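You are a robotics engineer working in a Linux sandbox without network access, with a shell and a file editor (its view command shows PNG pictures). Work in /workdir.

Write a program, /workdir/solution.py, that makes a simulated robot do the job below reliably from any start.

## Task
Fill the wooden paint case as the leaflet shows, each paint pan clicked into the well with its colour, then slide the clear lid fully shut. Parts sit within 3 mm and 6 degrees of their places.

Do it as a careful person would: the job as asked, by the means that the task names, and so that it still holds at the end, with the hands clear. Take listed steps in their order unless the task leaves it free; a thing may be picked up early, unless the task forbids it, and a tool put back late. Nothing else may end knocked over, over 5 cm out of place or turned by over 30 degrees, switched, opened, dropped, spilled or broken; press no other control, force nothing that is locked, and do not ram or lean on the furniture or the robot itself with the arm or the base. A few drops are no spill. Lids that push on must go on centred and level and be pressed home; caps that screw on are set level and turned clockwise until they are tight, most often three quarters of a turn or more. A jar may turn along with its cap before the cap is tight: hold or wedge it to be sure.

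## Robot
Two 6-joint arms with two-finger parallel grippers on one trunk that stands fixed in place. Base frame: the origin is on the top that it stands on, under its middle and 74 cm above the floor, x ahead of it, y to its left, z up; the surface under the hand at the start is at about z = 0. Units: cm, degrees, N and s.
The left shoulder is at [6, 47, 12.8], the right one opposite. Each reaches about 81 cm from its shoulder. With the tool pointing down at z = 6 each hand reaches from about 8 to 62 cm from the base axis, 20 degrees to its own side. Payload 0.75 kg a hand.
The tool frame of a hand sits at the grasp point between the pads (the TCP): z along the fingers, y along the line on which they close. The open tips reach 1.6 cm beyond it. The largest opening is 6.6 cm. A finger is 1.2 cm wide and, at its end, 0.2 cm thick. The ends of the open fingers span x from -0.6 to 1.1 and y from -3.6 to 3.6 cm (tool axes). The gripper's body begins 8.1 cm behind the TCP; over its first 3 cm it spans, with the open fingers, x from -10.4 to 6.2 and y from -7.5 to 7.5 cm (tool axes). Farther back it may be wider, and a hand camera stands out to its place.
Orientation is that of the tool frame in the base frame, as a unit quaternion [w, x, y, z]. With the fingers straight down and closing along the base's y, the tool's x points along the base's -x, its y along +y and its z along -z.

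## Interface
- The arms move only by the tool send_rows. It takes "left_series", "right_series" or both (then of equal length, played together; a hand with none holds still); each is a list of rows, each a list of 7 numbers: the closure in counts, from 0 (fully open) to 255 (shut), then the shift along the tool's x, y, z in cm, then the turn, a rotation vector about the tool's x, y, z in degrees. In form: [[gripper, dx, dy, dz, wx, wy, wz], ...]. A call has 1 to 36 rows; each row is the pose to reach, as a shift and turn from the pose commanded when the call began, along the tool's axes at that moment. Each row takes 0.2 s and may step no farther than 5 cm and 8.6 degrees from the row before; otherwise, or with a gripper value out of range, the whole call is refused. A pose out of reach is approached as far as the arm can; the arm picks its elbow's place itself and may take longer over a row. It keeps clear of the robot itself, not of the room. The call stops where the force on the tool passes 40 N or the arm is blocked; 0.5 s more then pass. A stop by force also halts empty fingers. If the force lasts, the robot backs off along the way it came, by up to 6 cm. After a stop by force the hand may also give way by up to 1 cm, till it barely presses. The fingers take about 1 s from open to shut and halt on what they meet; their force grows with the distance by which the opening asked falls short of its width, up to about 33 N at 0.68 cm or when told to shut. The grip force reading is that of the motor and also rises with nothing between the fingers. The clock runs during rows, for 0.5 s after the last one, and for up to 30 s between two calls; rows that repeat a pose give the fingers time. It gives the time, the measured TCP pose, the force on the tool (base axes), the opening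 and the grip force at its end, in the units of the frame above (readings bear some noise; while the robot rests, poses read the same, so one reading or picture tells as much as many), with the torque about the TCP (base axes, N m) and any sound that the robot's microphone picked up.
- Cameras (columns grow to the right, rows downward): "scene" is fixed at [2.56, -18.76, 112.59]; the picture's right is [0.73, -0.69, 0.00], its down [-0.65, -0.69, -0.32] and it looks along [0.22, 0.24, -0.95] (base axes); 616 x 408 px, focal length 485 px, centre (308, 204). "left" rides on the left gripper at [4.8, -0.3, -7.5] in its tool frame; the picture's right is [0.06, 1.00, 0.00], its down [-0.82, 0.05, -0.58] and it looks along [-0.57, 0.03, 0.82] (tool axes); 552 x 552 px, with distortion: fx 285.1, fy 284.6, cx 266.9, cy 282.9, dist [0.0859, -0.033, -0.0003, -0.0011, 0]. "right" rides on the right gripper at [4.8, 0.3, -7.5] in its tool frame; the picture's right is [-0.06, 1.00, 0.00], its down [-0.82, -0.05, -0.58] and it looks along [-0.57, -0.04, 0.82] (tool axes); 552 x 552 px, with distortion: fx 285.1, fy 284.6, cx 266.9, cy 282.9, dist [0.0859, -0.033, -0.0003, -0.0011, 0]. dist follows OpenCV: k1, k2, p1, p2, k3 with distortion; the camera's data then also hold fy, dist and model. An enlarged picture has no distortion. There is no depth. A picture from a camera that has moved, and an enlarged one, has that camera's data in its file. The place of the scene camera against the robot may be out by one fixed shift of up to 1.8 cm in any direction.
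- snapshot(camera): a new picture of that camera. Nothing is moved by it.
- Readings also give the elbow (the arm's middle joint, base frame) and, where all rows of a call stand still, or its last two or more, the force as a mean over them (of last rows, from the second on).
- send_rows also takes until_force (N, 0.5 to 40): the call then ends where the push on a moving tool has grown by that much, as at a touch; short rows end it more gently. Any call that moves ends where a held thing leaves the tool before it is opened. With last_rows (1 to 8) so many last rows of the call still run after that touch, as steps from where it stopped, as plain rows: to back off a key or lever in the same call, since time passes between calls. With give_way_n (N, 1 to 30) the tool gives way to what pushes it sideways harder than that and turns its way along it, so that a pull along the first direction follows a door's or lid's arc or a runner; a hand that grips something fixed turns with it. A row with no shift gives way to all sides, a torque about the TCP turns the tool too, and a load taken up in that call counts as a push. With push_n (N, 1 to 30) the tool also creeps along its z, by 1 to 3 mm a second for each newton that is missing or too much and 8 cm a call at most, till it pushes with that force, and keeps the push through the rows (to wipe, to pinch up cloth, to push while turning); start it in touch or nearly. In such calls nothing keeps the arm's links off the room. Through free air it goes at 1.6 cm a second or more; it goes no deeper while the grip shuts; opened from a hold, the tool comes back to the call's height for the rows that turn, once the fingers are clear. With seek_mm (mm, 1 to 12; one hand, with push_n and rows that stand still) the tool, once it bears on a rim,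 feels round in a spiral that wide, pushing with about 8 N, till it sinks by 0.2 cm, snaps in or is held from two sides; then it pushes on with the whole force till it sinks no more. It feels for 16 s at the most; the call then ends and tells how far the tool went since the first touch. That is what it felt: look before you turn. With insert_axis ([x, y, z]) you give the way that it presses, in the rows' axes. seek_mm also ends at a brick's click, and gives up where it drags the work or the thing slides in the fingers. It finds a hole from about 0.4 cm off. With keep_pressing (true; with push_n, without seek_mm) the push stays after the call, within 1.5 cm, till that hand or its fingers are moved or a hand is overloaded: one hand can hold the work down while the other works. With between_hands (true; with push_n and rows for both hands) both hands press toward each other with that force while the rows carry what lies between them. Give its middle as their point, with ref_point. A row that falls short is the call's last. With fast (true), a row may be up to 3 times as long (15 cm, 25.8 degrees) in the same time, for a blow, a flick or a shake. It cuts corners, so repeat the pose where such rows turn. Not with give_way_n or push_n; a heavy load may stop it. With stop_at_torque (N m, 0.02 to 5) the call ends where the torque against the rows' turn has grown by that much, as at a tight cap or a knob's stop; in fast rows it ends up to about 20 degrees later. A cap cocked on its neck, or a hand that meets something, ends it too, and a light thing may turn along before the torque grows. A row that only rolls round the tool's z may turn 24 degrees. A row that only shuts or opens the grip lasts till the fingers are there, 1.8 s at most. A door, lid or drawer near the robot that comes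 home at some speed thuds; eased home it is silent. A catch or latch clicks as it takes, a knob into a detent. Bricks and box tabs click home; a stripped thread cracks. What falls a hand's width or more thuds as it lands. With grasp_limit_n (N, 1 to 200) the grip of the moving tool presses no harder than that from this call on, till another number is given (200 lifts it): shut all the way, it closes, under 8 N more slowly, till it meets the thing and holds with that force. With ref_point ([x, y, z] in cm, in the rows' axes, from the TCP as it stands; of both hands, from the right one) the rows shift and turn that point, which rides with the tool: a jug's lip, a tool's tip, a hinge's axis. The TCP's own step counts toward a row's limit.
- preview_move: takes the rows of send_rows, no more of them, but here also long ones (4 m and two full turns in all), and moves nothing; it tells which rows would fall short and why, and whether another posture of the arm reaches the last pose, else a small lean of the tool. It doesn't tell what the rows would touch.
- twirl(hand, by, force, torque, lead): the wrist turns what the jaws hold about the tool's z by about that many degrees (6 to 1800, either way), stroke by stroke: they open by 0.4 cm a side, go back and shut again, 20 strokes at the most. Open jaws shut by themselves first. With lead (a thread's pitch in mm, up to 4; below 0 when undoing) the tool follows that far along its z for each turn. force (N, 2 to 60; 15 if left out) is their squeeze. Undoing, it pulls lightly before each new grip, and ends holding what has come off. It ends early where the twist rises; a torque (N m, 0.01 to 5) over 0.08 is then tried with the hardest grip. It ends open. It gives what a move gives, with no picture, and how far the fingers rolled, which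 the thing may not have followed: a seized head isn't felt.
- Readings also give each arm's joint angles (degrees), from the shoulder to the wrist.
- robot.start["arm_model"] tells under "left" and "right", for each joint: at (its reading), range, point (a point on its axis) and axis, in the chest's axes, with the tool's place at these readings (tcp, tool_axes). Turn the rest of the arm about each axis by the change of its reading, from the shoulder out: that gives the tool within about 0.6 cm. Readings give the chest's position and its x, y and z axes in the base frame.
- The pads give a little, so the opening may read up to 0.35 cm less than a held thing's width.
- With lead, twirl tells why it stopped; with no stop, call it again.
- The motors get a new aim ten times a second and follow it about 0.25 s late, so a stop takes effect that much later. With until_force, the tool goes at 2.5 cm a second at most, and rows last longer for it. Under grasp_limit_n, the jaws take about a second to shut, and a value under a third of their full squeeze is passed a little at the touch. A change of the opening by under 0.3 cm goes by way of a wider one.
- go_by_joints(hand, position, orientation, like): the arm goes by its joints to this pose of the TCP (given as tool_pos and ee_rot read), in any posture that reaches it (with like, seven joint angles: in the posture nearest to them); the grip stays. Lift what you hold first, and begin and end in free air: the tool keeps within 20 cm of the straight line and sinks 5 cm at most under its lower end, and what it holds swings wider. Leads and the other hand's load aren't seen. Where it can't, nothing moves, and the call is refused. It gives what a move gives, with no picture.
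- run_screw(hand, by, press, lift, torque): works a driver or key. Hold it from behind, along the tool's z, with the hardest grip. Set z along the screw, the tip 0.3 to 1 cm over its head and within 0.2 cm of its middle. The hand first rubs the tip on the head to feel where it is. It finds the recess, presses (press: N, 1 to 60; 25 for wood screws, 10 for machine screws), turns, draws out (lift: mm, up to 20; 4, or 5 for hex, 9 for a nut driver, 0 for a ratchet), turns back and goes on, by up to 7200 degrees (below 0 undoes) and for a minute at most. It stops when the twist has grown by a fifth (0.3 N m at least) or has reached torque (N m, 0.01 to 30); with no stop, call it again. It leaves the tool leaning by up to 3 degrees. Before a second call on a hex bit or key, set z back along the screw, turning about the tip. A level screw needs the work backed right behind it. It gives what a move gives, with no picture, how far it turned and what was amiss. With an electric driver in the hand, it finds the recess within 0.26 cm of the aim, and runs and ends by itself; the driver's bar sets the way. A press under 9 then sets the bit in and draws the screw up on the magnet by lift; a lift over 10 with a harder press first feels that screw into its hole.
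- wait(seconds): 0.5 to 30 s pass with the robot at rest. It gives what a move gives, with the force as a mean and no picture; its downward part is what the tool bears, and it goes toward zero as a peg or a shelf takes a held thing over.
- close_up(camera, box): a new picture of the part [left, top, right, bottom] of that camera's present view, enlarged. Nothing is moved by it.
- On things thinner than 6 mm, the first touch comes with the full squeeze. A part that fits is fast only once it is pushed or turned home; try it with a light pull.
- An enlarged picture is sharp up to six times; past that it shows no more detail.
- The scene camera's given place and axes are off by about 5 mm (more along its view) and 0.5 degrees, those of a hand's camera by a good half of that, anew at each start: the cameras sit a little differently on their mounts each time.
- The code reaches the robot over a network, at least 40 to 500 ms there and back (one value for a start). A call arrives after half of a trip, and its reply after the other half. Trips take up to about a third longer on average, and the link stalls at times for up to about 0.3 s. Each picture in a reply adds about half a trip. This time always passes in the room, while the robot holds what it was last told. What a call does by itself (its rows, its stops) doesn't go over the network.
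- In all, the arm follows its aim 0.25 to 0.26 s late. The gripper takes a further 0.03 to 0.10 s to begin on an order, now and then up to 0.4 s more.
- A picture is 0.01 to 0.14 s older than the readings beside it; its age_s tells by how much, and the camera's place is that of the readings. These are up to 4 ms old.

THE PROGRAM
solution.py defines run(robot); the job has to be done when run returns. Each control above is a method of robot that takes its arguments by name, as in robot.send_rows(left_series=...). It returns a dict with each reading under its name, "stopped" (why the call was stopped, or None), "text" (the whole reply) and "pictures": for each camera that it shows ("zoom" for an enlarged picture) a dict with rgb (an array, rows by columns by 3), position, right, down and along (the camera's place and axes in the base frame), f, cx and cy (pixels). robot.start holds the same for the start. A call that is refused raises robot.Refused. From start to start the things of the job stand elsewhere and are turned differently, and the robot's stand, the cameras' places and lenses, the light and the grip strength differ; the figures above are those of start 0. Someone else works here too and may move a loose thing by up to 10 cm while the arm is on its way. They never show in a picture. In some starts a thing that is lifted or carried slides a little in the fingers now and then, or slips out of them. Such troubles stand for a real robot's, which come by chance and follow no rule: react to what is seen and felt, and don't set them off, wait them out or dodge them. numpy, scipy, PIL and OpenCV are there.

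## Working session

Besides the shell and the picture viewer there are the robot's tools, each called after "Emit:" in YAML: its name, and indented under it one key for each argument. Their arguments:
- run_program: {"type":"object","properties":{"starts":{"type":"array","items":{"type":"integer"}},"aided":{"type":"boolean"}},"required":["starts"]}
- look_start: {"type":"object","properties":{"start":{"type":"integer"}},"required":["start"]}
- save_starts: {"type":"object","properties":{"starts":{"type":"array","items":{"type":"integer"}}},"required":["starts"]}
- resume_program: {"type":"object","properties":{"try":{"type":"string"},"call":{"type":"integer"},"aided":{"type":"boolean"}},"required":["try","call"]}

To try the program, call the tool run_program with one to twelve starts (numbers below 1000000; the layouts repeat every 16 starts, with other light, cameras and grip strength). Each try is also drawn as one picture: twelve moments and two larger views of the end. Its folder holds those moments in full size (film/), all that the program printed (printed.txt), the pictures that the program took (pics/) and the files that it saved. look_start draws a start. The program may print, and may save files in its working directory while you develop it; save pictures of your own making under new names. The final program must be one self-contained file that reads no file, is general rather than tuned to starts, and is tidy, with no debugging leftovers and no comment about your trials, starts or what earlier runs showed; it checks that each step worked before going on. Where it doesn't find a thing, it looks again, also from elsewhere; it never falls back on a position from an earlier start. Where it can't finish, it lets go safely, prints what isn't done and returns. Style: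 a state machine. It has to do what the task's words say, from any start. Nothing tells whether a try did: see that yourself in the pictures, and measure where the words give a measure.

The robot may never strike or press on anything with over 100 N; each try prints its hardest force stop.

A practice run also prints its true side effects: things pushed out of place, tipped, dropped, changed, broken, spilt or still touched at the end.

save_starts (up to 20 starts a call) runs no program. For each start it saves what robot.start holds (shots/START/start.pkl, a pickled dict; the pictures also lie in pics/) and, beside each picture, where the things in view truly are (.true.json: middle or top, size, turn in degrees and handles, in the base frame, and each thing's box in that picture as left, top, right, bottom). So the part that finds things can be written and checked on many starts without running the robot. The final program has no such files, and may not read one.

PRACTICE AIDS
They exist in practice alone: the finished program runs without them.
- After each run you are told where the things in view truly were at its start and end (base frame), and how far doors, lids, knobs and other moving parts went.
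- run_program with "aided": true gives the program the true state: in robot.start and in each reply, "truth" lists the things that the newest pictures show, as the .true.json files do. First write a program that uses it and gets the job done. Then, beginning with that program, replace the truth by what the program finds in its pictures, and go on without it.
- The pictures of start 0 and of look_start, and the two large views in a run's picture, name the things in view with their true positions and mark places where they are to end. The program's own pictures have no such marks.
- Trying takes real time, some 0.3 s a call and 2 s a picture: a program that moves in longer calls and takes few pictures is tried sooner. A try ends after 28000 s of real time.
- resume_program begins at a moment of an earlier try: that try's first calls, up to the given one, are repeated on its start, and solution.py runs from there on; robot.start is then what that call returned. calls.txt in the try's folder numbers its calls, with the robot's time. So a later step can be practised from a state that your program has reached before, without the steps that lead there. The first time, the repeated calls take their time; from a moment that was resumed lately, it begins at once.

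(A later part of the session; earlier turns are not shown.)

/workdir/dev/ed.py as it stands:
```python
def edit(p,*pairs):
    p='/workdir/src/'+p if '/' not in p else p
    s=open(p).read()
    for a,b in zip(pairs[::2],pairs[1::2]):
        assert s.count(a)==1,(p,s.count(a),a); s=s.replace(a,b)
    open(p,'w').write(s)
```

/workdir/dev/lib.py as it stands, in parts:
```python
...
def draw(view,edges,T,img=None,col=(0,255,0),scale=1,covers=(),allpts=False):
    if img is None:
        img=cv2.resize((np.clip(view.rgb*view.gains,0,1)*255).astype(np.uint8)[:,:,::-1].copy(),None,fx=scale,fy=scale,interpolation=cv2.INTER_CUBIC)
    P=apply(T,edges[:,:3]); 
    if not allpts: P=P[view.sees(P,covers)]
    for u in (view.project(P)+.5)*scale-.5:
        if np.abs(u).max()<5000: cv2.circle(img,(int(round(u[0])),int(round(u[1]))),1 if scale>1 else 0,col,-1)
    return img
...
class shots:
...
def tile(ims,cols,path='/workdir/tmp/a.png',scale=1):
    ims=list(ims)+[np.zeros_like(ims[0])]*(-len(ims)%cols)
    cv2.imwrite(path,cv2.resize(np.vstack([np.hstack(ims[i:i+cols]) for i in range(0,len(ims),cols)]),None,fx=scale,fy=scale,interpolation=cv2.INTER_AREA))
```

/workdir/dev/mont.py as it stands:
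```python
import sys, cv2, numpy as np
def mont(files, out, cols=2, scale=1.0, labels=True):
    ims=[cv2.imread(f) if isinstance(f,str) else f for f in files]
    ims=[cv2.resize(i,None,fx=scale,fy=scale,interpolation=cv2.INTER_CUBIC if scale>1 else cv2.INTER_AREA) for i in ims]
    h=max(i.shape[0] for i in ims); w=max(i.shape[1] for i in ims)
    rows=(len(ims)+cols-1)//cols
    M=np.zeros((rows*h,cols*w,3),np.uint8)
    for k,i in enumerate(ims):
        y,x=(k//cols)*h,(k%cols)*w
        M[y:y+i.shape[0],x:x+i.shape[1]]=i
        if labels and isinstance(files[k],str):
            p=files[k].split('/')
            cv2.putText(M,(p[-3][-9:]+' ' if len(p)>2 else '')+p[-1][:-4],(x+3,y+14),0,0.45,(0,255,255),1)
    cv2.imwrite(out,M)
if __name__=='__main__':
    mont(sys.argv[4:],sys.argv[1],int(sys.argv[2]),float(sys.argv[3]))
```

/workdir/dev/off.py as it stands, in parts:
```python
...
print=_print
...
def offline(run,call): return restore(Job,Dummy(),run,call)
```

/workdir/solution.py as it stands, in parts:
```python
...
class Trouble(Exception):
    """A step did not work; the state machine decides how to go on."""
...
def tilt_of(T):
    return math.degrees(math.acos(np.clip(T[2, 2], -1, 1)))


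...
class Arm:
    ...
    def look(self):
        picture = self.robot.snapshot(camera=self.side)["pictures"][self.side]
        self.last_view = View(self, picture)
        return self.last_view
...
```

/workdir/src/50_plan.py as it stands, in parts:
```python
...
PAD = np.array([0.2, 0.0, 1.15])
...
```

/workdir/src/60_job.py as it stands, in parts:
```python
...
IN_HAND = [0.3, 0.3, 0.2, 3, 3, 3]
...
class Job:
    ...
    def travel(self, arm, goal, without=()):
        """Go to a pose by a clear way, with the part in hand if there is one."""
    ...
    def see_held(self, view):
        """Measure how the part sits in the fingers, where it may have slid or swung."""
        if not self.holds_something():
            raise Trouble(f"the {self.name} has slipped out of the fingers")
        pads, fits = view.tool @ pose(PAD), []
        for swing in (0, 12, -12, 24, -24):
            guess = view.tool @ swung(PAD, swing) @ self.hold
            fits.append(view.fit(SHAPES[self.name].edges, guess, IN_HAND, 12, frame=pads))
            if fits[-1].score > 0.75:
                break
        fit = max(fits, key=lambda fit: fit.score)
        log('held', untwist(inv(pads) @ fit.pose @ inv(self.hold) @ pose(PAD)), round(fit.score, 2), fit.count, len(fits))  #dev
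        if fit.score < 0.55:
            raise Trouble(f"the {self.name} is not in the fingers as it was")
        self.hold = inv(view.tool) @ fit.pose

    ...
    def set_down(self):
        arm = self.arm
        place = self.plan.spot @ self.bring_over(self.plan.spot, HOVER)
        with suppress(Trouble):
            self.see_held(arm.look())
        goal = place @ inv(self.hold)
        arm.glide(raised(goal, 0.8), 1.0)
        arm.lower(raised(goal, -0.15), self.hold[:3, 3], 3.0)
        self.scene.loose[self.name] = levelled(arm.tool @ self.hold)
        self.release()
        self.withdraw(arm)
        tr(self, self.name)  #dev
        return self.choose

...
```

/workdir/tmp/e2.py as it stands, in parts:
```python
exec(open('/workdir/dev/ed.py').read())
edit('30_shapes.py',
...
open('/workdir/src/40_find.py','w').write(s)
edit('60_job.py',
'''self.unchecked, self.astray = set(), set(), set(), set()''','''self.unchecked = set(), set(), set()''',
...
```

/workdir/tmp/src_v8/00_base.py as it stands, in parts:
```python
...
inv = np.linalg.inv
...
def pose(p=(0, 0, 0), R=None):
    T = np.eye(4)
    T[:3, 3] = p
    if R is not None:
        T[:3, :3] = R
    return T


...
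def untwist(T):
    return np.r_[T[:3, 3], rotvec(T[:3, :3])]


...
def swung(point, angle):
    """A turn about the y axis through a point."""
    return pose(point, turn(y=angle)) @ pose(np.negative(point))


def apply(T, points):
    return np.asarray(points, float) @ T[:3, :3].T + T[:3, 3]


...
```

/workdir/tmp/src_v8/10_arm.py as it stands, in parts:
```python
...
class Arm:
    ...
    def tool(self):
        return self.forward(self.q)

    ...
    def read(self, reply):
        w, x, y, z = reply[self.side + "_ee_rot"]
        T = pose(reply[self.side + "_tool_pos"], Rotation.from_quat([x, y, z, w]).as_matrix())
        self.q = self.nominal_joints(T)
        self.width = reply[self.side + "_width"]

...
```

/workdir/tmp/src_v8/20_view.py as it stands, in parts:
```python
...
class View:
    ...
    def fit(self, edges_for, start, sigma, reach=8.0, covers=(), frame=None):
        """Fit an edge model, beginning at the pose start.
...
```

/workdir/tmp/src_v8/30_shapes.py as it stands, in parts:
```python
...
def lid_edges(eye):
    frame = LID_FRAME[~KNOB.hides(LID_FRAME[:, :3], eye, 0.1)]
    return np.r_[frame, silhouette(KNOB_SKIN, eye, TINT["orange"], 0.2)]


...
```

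```bash
cd /workdir && grep -n "held\|watch case\|Trouble\|nose\|STATE.*lid" runs/038_start83/log.txt | tail -60 | cut -c1-220; echo; for r in runs/038_start*; do echo $r; awk '/STATE grasp lid/{f=1} f&&/ held /{print}' $r/log.txt | cut -c1-160; done
```

```text
28:133/73 held [-0.03 -0.    0.06  0.36  1.57  0.01] 1.0 42 1
31:134/75 held [-0.    0.    0.01 -0.04  0.21  0.  ] 1.0 42 1
58:166/100 held [-0.01 -0.    0.07  0.28  2.01  0.  ] 1.0 40 1
61:167/102 held [ 0.   -0.   -0.01 -0.29  0.03  0.01] 1.0 42 1
88:197/127 held [ 0.01 -0.    0.39  0.16  2.26  0.01] 1.0 42 1
91:198/129 held [-0.02  0.    0.04 -0.29 -1.06  0.  ] 1.0 42 1
126:234/163 held [-0.07  0.02  0.11  0.57  0.9   0.  ] 0.98 39 1
129:235/165 held [-0.02  0.    0.05  0.76 -0.91 -0.02] 0.98 39 1
157:266/191 held [ 0.02 -0.01 -0.02  0.14 -0.28  0.03] 1.0 42 1
160:268/193 held [ 0.01  0.   -0.01  0.06 -0.01  0.01] 1.0 42 1
183:Trouble: the purple is no longer where it was seen.
199:305/226 held [-0.02 -0.01  0.07  0.08  1.37 -0.02] 1.0 42 1
202:307/228 held [-0.01  0.    0.02  0.29 -0.3  -0.07] 0.98 41 1
230:341/255 held [-0.08  0.03  0.43  0.48 -1.89  0.07] 0.92 97 1
233:343/257 held [-0.   -0.    0.01  0.02 -0.06 -0.06] 0.88 95 1
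258:368/277 held [ 0.01  0.    0.11  0.05  1.62 -0.13] 1.0 45 1
261:370/279 held [-0.   -0.   -0.01  0.06  0.53  0.09] 1.0 44 1
285:399/299 held [ 0.02  0.   -0.12 -0.2   1.18 -0.12] 1.0 74 1
288:400/301 held [-0.01 -0.    0.02 -0.1  -0.81  0.15] 1.0 74 1
315:412/311 STATE approach lid
317:422/314 STATE grasp lid
323:429/321 STATE carry_lid lid
324:429/322 held [ 0.03 -0.02  0.14  6.06  3.55 -0.16] 0.84 76 1
325:440/325 held [-0.13  0.08  0.12 -2.58 25.82 -1.04] 0.57 40 5
326:445/326 STATE lay_lid lid
327:445/327 watch case (array([ 0.03,  0.02, -0.03,  0.09, -0.06,  0.1 ]), np.float64(0.96), 230) lid [-0.38 -0.89  0.2  -9.39  3.81  0.63] 0.55 131
328:Trouble: the case and the lid are not seen where they should be.
329:445/327 STATE recover lid
330:452/331 STATE regain_case lid
332:459/333 STATE carry_lid lid
333:459/334 held [ 0.34 -0.07 -0.16 -1.6  11.36  3.17] 0.56 35 5
334:465/336 held [-0.19  0.1   0.27 -0.87 -3.9  -1.4 ] 0.62 42 5
335:469/337 STATE lay_lid lid
336:469/338 watch case (array([-0.01,  0.1 , -0.05, -0.01, -0.12,  0.01]), np.float64(0.82), 237) lid [ 0.38 -0.16 -0.29 -3.63 -0.56 -1.24] 0.86 328
337:469/338    nose [12.95 -0.06  4.79] knob [33.95 -0.01  5.11] [-0.1  -0.87  0.12]
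338:471/340 watch case (array([-0.06, -0.02, -0.05, -0.06,  0.06,  0.07]), np.float64(0.8), 230) lid [-0.14  0.08  0.2  -0.6  -0.04 -0.28] 0.83 313
339:471/340    nose [11.02  0.02  4.12] knob [32.02 -0.04  4.64] [-0.86 -1.42 -0.19]
340:472/342 watch case (array([-0.02, -0.01, -0.07, -0.03, -0.01,  0.01]), np.float64(0.79), 227) lid [-0.1  -0.02 -0.12 -0.07  1.45  0.08] 0.9 338
341:472/342    nose [10.75  0.16  3.47] knob [31.75  0.01  3.29] [-0.12  0.48 -0.41]
342:472/342 STATE enter_lid lid
343:475/344 watch case (array([-0.04, -0.01, -0.07, -0.06, -0.03, -0.05]), np.float64(0.75), 215) lid [-0.04 -0.05  0.11  0.63  0.3   0.49] 0.93 345
344:475/344    nose [ 8.11 -0.1   3.4 ] knob [29.11  0.01  3.44] [ 0.34 -0.11  0.32]
345:478/346 watch case (array([-0.05, -0.02, -0.08, -0.05,  0.05,  0.04]), np.float64(0.73), 208) lid [-0.09  0.03 -0.06  0.15  0.71  0.12] 0.94 345
346:478/346    nose [ 3.52 -0.05  3.54] knob [24.52 -0.01  3.33] [-0.12  0.58  0.1 ]
347:478/346 STATE shut_lid lid
348:494/353 STATE choose lid
349:494/353 STATE inspect lid
352:496/355 STATE choose lid
353:496/355 STATE finish lid

runs/038_start82
498/369 held [-0.02  0.04  0.15 -1.85 -1.23  0.  ] 0.93 88 1
524/388 held [-0.06  0.01  0.24 -2.43 -1.61 -0.41] 0.91 73 1
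530/390 held [-0.02 -0.01  0.06 -0.81 -0.51 -0.16] 0.96 79 1
runs/038_start83
429/322 held [ 0.03 -0.02  0.14  6.06  3.55 -0.16] 0.84 76 1
440/325 held [-0.13  0.08  0.12 -2.58 25.82 -1.04] 0.57 40 5
459/334 held [ 0.34 -0.07 -0.16 -1.6  11.36  3.17] 0.56 35 5
465/336 held [-0.19  0.1   0.27 -0.87 -3.9  -1.4 ] 0.62 42 5
runs/038_start84
457/328 held [ 0.02  0.04  0.08 -1.97 -1.29 -0.21] 0.89 82 1
466/331 held [ 0.   -0.   -0.02  0.46  0.13 -0.1 ] 0.86 79 1
runs/038_start85
425/332 held [ 0.01 -0.03  0.1   1.95 -0.78  0.02] 0.74 64 5
434/335 held [ 0.   -0.01 -0.    0.54 -0.02 -0.1 ] 0.84 73 1
runs/038_start86
625/349 held [-0.02 -0.03  0.25  2.94 -0.86  0.62] 0.85 74 1
628/351 held [-0.    0.    0.02  0.06 -0.19 -0.07] 0.89 77 1
runs/038_start87
530/334 held [-0.03 -0.04  0.19  2.52 -0.46  0.31] 0.92 86 1
532/336 held [-0.   -0.   -0.    0.01 -0.   -0.04] 0.92 86 1
runs/038_start88
426/332 held [-0.02  0.01  0.15 -1.74 -1.21 -0.23] 0.86 81 1
431/334 held [-0.01 -0.    0.    0.08  0.04 -0.01] 0.87 82 1
runs/038_start89
571/409 held [-0.05  0.06  0.17 -1.92 -1.4  -0.12] 0.96 90 1
576/411 held [-0.   -0.   -0.01  0.3   0.08 -0.08] 0.88 84 1
runs/038_start90
486/345 held [-0.06 -0.02  0.13  2.39 -1.2   0.24] 0.93 85 1
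488/347 held [ 0.   -0.   -0.    0.06  0.   -0.02] 0.93 85 1
runs/038_start91
522/395 held [ 0.04 -0.04  0.18  2.32 -1.09  0.39] 0.81 71 1
525/397 held [-0.    0.    0.02  0.34 -0.16  0.  ] 0.9 80 1
runs/038_start92
450/351 held [-0.06 -0.02  0.12  2.66 -1.11 -0.26] 0.86 75 1
452/353 held [-0.01 -0.    0.02  0.12 -0.1  -0.02] 0.86 75 1
runs/038_start93
616/407 held [-0.12  0.01  0.21 -2.5  -1.56 -0.15] 0.94 88 1
642/424 held [-0.07 -0.02  0.15  2.84 -0.49 -1.07] 0.78 63 2
647/426 held [-0.   -0.02  0.05  0.1  -0.54  0.11] 0.79 66 1
```

```bash
cd /workdir && cat tmp/m.py; python3 tmp/m.py 038_start83 322 338 0.8; cat dev/off.py
```

```text
import sys,glob,cv2,numpy as np
run,a,b=sys.argv[1],int(sys.argv[2]),int(sys.argv[3]); sc=float(sys.argv[4]) if len(sys.argv)>4 else 0.6
fs=[f for f in sorted(glob.glob(f'/workdir/runs/{run}/pics/*.png')) if a<=int(f.split('/')[-1].split('_')[0])<=b]
ims=[]
for f in fs:
    im=cv2.resize(cv2.imread(f),None,fx=sc,fy=sc,interpolation=cv2.INTER_AREA); cv2.putText(im,f.split('/')[-1][:-4],(4,im.shape[0]-8),0,.6,(0,255,255),2); ims.append(im)
cols=min(len(ims),int(2000/ims[0].shape[1])); ims+=[np.zeros_like(ims[0])]*(-len(ims)%cols)
cv2.imwrite('/workdir/tmp/a.png',np.vstack([np.hstack(ims[i:i+cols]) for i in range(0,len(ims),cols)]))
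exec(open('/workdir/dev/lib.py').read())
exec(open('/workdir/dev/spy.py').read())
def log(*a): pass
print=_print
class Dummy:
    start=None
    class Refused(Exception): pass
def offline(run,call): return restore(Job,Dummy(),run,call)
```

View /workdir/tmp/a.png

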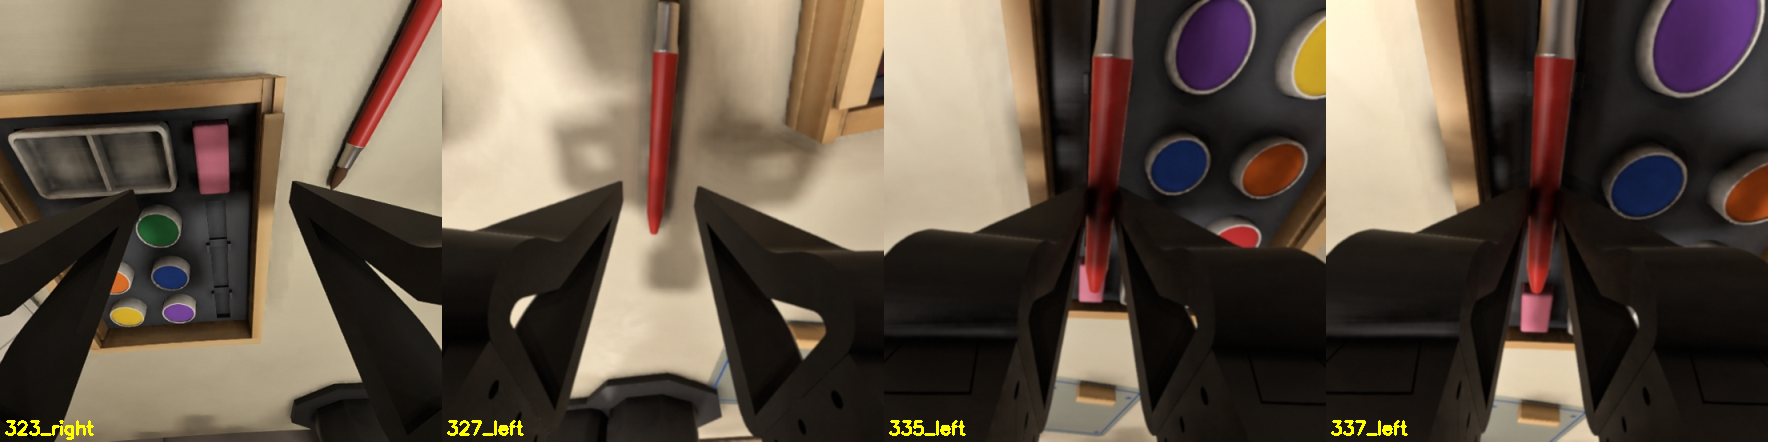

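```bash
cd /workdir && ls runs/038_start83/pics/*.png | tail -22 | xargs -n1 basename | tr '\n' ' '; python3 tmp/m.py 038_start83 352 385 0.7; sed -n 1,60p dev/lib.py
```

```text
303_right.png 312_right.png 314_right.png 323_right.png 327_left.png 335_left.png 337_left.png 346_left.png 348_left.png 352_right.png 360_right.png 363_right.png 365_left.png 372_right.png 373_right.png 375_right.png 377_left.png 379_left.png 382_left.png 384_left.png 386_left.png 395_right.png import sys,glob,pickle,time
exec(''.join(open(f).read() for f in sorted(glob.glob('/workdir/src/*.py'))))
np.set_printoptions(suppress=True,linewidth=220,precision=2)
sys.path.insert(0,'/workdir/dev')
from mont import mont
class FakeRobot:
    def __init__(s,start): s.start=start
def draw(view,edges,T,img=None,col=(0,255,0),scale=1,covers=(),allpts=False):
    if img is None:
        img=cv2.resize((np.clip(view.rgb*view.gains,0,1)*255).astype(np.uint8)[:,:,::-1].copy(),None,fx=scale,fy=scale,interpolation=cv2.INTER_CUBIC)
    P=apply(T,edges[:,:3]); 
    if not allpts: P=P[view.sees(P,covers)]
    for u in (view.project(P)+.5)*scale-.5:
        if np.abs(u).max()<5000: cv2.circle(img,(int(round(u[0])),int(round(u[1]))),1 if scale>1 else 0,col,-1)
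    return img
def mkview(a,q,w,p):
    a.q=q; a.width=w; return View(a,p)
def table_balance(pics):
    r=[]
    for p in pics:
        px=p['rgb'][:240:3,::3].reshape(-1,3).astype(float); v=px.max(1); s=1-px.min(1)/np.maximum(v,1)
        k=(v>110)&(v<250)&(s<.38); r.append(px[k]/px[k][:,1:2])
    m=np.median(np.concatenate(r),0); return TABLE_TINT/m
def allviews():
    D=pickle.load(open('/workdir/tmp/D.pkl','rb'))
    for st,d in D.items():
        L=d['L']; arms={s:Arm(FakeRobot(L['start']),s) for s in('left','right')}
        for s,a in arms.items(): a.cal=d['cal'][s]; a.balance=table_balance([x[4] for x in L['shots'] if x[0]==s and x[1]=='survey'])
        tr={n:flat(*(np.array(t['centre'][:2])+d['shift']),t['yaw']) for n,t in L['truth'].items()}
        for s,tag,q,w,p in L['shots']: yield st,tag,mkview(arms[s],q,w,p),tr
def rect(v,T,z,xr,yr,res=40,grid=True):
    xs=np.arange(xr[0],xr[1],1/res); ys=np.arange(yr[1],yr[0],-1/res); X,Y=np.meshgrid(xs,ys)
    uv=v.project(apply(T,np.c_[X.ravel(),Y.ravel(),np.full(X.size,z)])).astype(np.float32)
    im=(np.clip(cv2.remap(v.rgb*v.gains,uv[:,0].reshape(X.shape),uv[:,1].reshape(X.shape),cv2.INTER_CUBIC),0,1)*255).astype(np.uint8)[:,:,::-1].copy()
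    if grid:
        for x in range(int(np.ceil(xr[0])),int(xr[1])+1):
            cv2.putText(im,str(x),(int((x-xr[0])*res)-6,12),0,.4,(0,0,255),1)
            for y in range(int(np.ceil(yr[0])),int(yr[1])+1): cv2.circle(im,(int((x-xr[0])*res),int((yr[1]-y)*res)),1,(0,0,255),-1)
        for y in range(int(np.ceil(yr[0])),int(yr[1])+1): cv2.putText(im,str(y),(0,int((yr[1]-y)*res)+4),0,.4,(0,0,255),1)
    return im

LONG=dict(palette='mixing palette',brush='paint brush',eraser='eraser',lid='clear sliding lid',case='wooden paint case',leaflet='leaflet',carton='taped stock carton',**{c:c+' paint pan' for c in PAINT})
def picfile(run,k):
    calls=[int(l.split()[0]) for l in open(f'/workdir/runs/{run}/calls.txt') if 'snapshot' in l]
    files=sorted((f for f in glob.glob(f'/workdir/runs/{run}/pics/*.png') if '/000_' not in f),key=lambda f:int(f.split('/')[-1].split('_')[0]))
    return files[calls.index(k)-len(calls)]
class shots:
    def __init__(s,run):
        s.run=run; s.d={x['call']:x for x in pickle.load(open(f'/workdir/runs/{run}/log.pkl','rb'))['shots']}; s.st=pickle.load(open('/workdir/shots/4/start.pkl','rb'))
    def __iter__(s): return iter(s.d)
    def __getitem__(s,k):
        x=s.d[k]; a=Arm(FakeRobot(s.st),x['side']); a.cal=x['cal']; a.balance=x['balance']; a.mount=x['mount']; a.shoulder=x['shoulder']; a.last_view=None
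        p=dict(x['picture'])
        if 'rgb' not in p: p['rgb']=cv2.imread(picfile(s.run,k))[:,:,::-1].copy()
        return mkview(a,x['q'],x['width'],p)
def log(*a): pass
def tile(ims,cols,path='/workdir/tmp/a.png',scale=1):
    ims=list(ims)+[np.zeros_like(ims[0])]*(-len(ims)%cols)
    cv2.imwrite(path,cv2.resize(np.vstack([np.hstack(ims[i:i+cols]) for i in range(0,len(ims),cols)]),None,fx=scale,fy=scale,interpolation=cv2.INTER_AREA))
```

View /workdir/tmp/a.png

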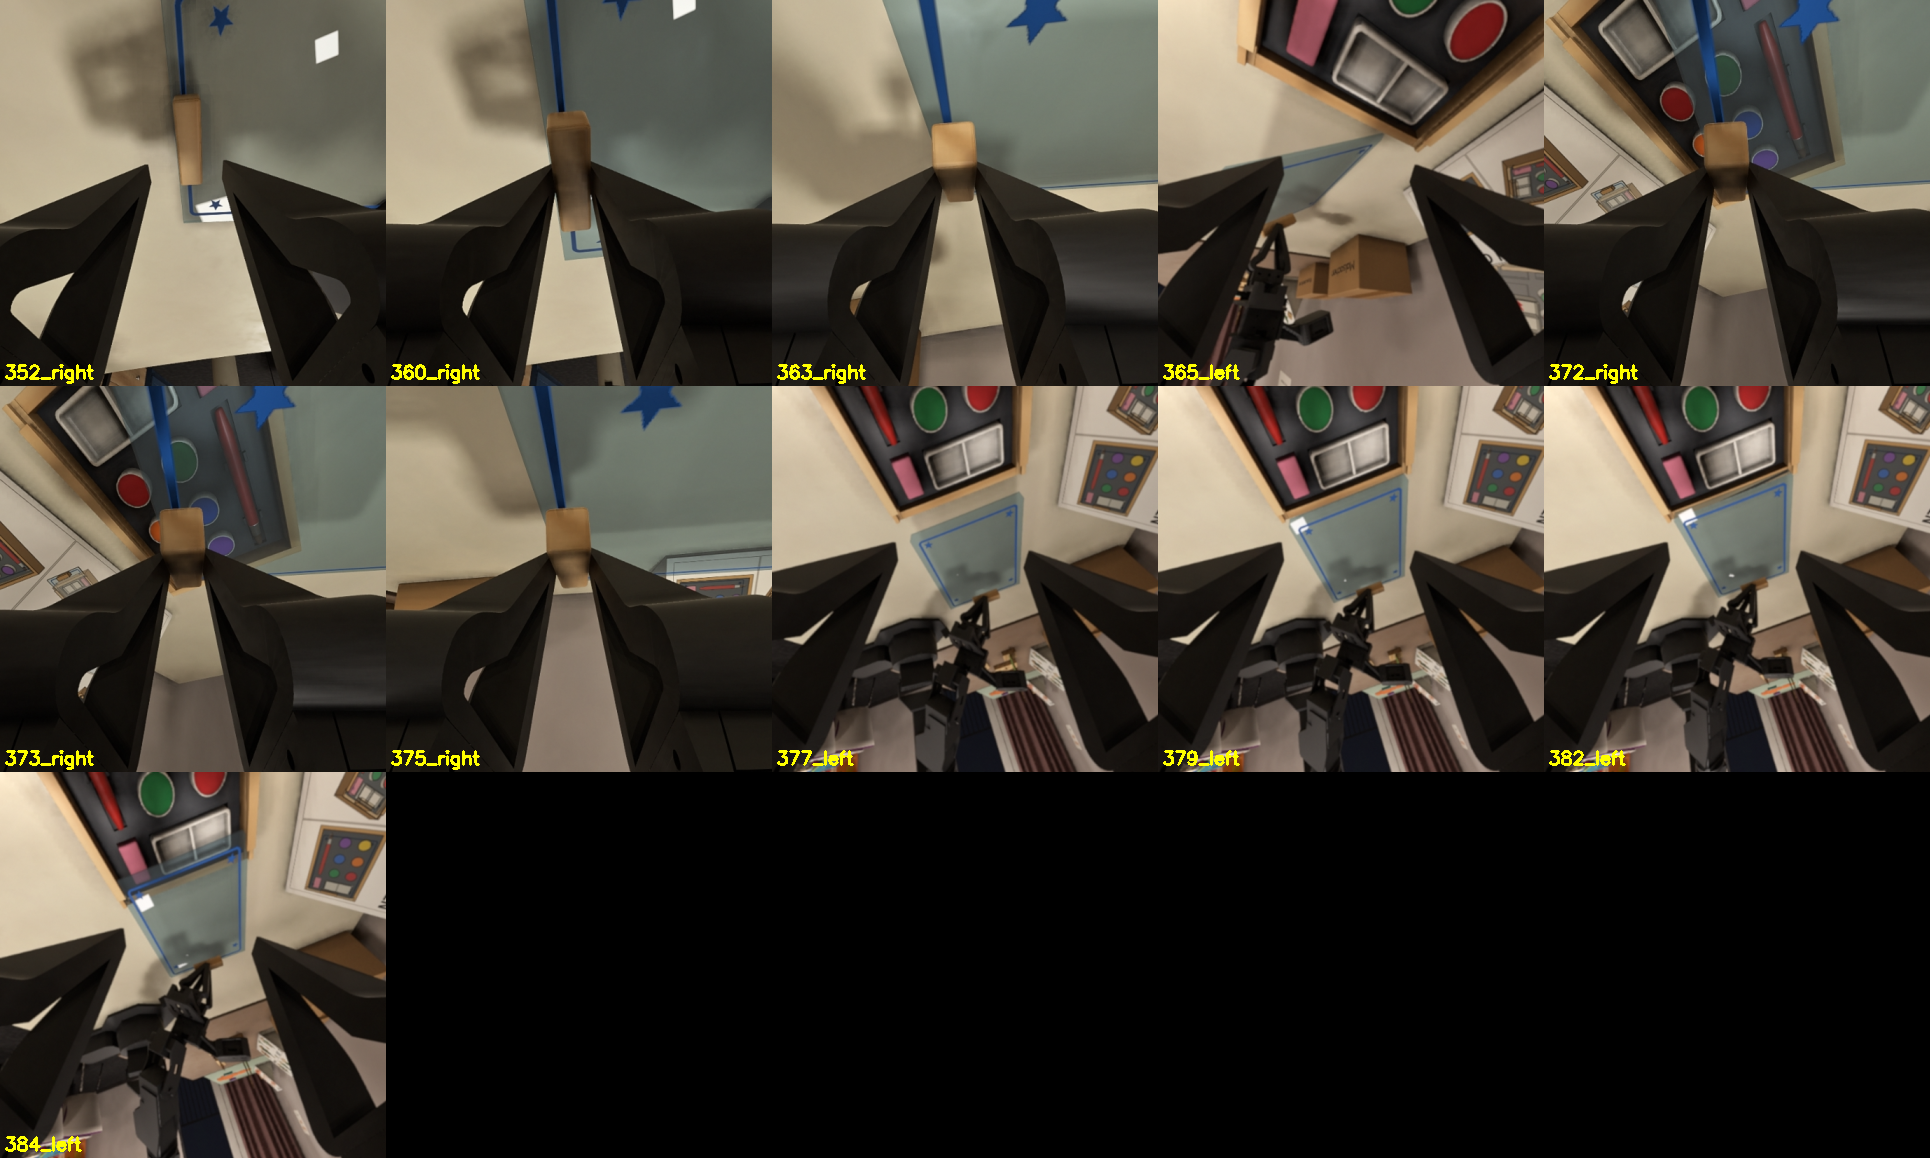

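```bash
cd /workdir && cat > tmp/t83.py <<'EOF'
exec(open('/workdir/dev/off.py').read())
S=shots('038_start83')
job=offline('038_start83',321)
hold=job.hold
ims=[]
for c in (322,325,334,336):
    view=S[c]
    pads=view.tool@pose(PAD); best=None
    for swing in (0,12,-12,24,-24,36,-36,48,-48):
        f=view.fit(lid_edges,view.tool@swung(PAD,swing)@hold,IN_HAND,12,frame=pads)
        print(c,swing,untwist(inv(pads)@f.pose@inv(hold)@pose(PAD)),round(f.score,2),f.count)
        if best is None or f.score>best.score: best=f
    ims.append(draw(view,lid_edges(apply(inv(best.pose),view.eye)),best.pose,scale=2)[:700,300:1104])
    if c==322: hold=inv(view.tool)@best.pose
tile(ims,4,scale=0.6)
EOF
python3 tmp/t83.py
```

```text
Traceback (most recent call last):
  File "/workdir/tmp/t83.py", line 4, in <module>
    hold=job.hold
         ^^^^^^^^
AttributeError: 'tuple' object has no attribute 'hold'
```

View /workdir/tmp/a.png

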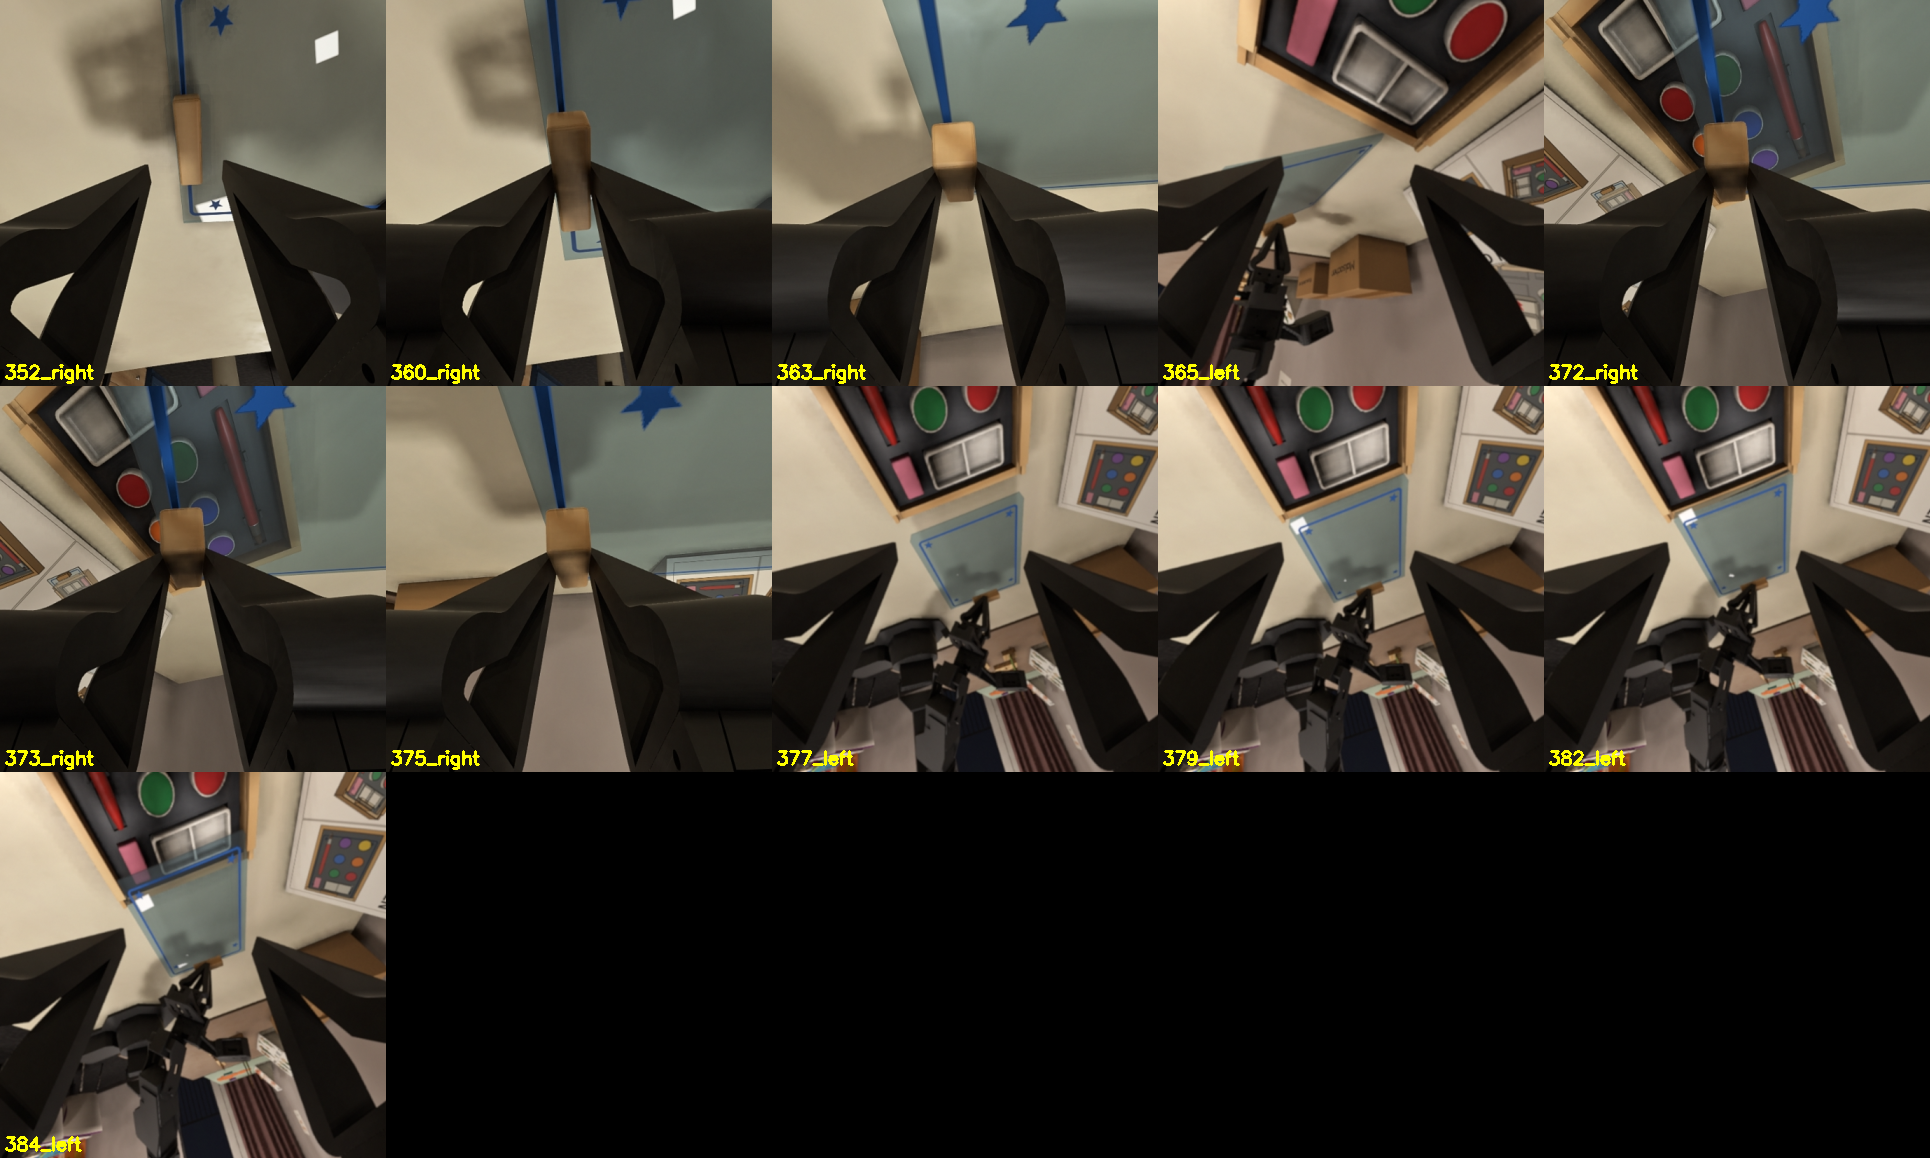

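```bash
cd /workdir && sed -i 's/^job=offline(\(.*\))$/job=offline(\1)[0]/' tmp/t83.py && python3 tmp/t83.py
```

```text
322 0 [ 0.03 -0.02  0.14  6.06  3.55 -0.16] 0.84 76
322 12 [ 0.03 -0.02  0.13  5.95  3.7  -0.16] 0.81 73
322 -12 [-0.   -0.04  0.33  5.56 -1.7  -0.17] 0.66 62
322 24 [ 0.14  0.01 -0.26  8.37 12.01 -0.23] 0.68 63
322 -24 [  0.06   0.16  -0.52   1.39 -24.89  -4.43] 0.34 34
322 36 [ 0.26 -0.06  0.09  0.89 34.02  1.01] 0.36 25
322 -36 [  0.07   0.17  -0.52   0.88 -29.08  -5.16] 0.28 32
322 48 [-1.03  0.24 -0.4   4.04 36.52 -2.06] 0.18 16
322 -48 [  0.02   0.11   0.48   3.8  -51.48  -0.94] 0.22 41
325 0 [-0.36  0.06 -0.19 -0.14  1.74 -2.74] 0.38 33
325 12 [-0.27  0.13  0.08 -1.69 12.55 -3.55] 0.39 31
325 -12 [ -0.31   0.    -0.19   5.12 -15.34  -2.15] 0.34 31
325 24 [-0.13  0.08  0.12 -2.58 25.82 -1.04] 0.57 40
325 -24 [  0.17  -0.02  -0.21   6.23 -22.52  -1.9 ] 0.14 13
325 36 [ 0.03  0.06  0.35 -3.44 34.17  0.16] 0.7 48
325 -36 [  0.12   0.04  -0.11   5.08 -35.    -2.79] 0.09 15
325 48 [-0.19  0.09  0.1  -0.79 49.67  0.08] 0.05 7
325 -48 [  0.72  -0.02  -0.08  -0.   -42.01  -4.86] 0.1 17
334 0 [-0.34  0.04 -0.24 -0.06  0.71 -1.85] 0.32 27
334 12 [-0.19  0.19 -0.28 -5.38 16.31 -3.24] 0.35 26
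334 -12 [ -0.34   0.08  -0.05   1.74 -14.98  -3.  ] 0.31 29
334 24 [ 0.03  0.   -0.34 -4.56 27.02  0.97] 0.43 27
334 -24 [ -0.35  -0.07  -0.21   8.02 -24.3    0.31] 0.16 27
334 36 [ 0.25 -0.01 -0.04 -4.53 37.62  2.12] 0.61 38
334 -36 [  0.     0.1    0.02   2.91 -37.01  -3.56] 0.11 19
334 48 [-0.2  -0.05 -0.03  2.29 45.5   2.43] 0.18 27
334 -48 [ -0.39   0.2   -0.2    0.59 -38.99  -5.4 ] 0.12 20
336 0 [-0.36  0.01 -0.23  0.36  1.05 -1.4 ] 0.31 27
336 12 [-0.28  0.07 -0.08 -2.74 12.95 -1.32] 0.43 32
336 -12 [ -0.3   -0.01  -0.17   3.57 -15.47  -1.4 ] 0.27 25
336 24 [ 0.02  0.09  0.31 -4.91 32.82 -0.02] 0.6 42
336 -24 [  0.21  -0.12  -0.19   5.75 -22.96   1.1 ] 0.09 12
336 36 [ 0.04  0.09  0.27 -4.81 33.3   0.11] 0.57 39
336 -36 [  0.16   0.07  -0.     0.41 -34.63  -2.54] 0.11 18
336 48 [-0.12  0.12  0.08 -2.07 47.01 -0.47] 0.12 17
336 -48 [ -0.36   0.15  -0.06   3.68 -47.93  -3.09] 0.13 23
```

```bash
cd /workdir && python3 - <<'EOF'
exec(open('/workdir/dev/ed.py').read())
edit('60_job.py', "for swing in (0, 12, -12, 24, -24):", "for swing in (0, 12, -12, 24, -24, 36, -36):",
"""        self.see_held(arm.look())
        self.travel(self.helper, watchpoints""", """        self.see_held(arm.look())
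        if tilt_of(arm.tool @ self.hold) > 15:
            raise Trouble("the lid has swung in the fingers")
        self.travel(self.helper, watchpoints""")
EOF
dev/build.sh && diff tmp/final_v4.py solution.py; cp solution.py tmp/final_v5.py; cp -r src tmp/src_v9; grep -n "log(\|[^a-z]tr(\|checkpoint(\|truth\|open(" solution.py; awk 'length>120' solution.py; python3 -m pyflakes solution.py 2>/dev/null | head
```

```text
1615c1615
<         for swing in (0, 12, -12, 24, -24):
---
>         for swing in (0, 12, -12, 24, -24, 36, -36):
1987a1988,1989
>         if tilt_of(arm.tool @ self.hold) > 15:
>             raise Trouble("the lid has swung in the fingers")
724:        shade = np.log(self.sample(pixels) + 0.03) @ tint.astype(np.float32)
```

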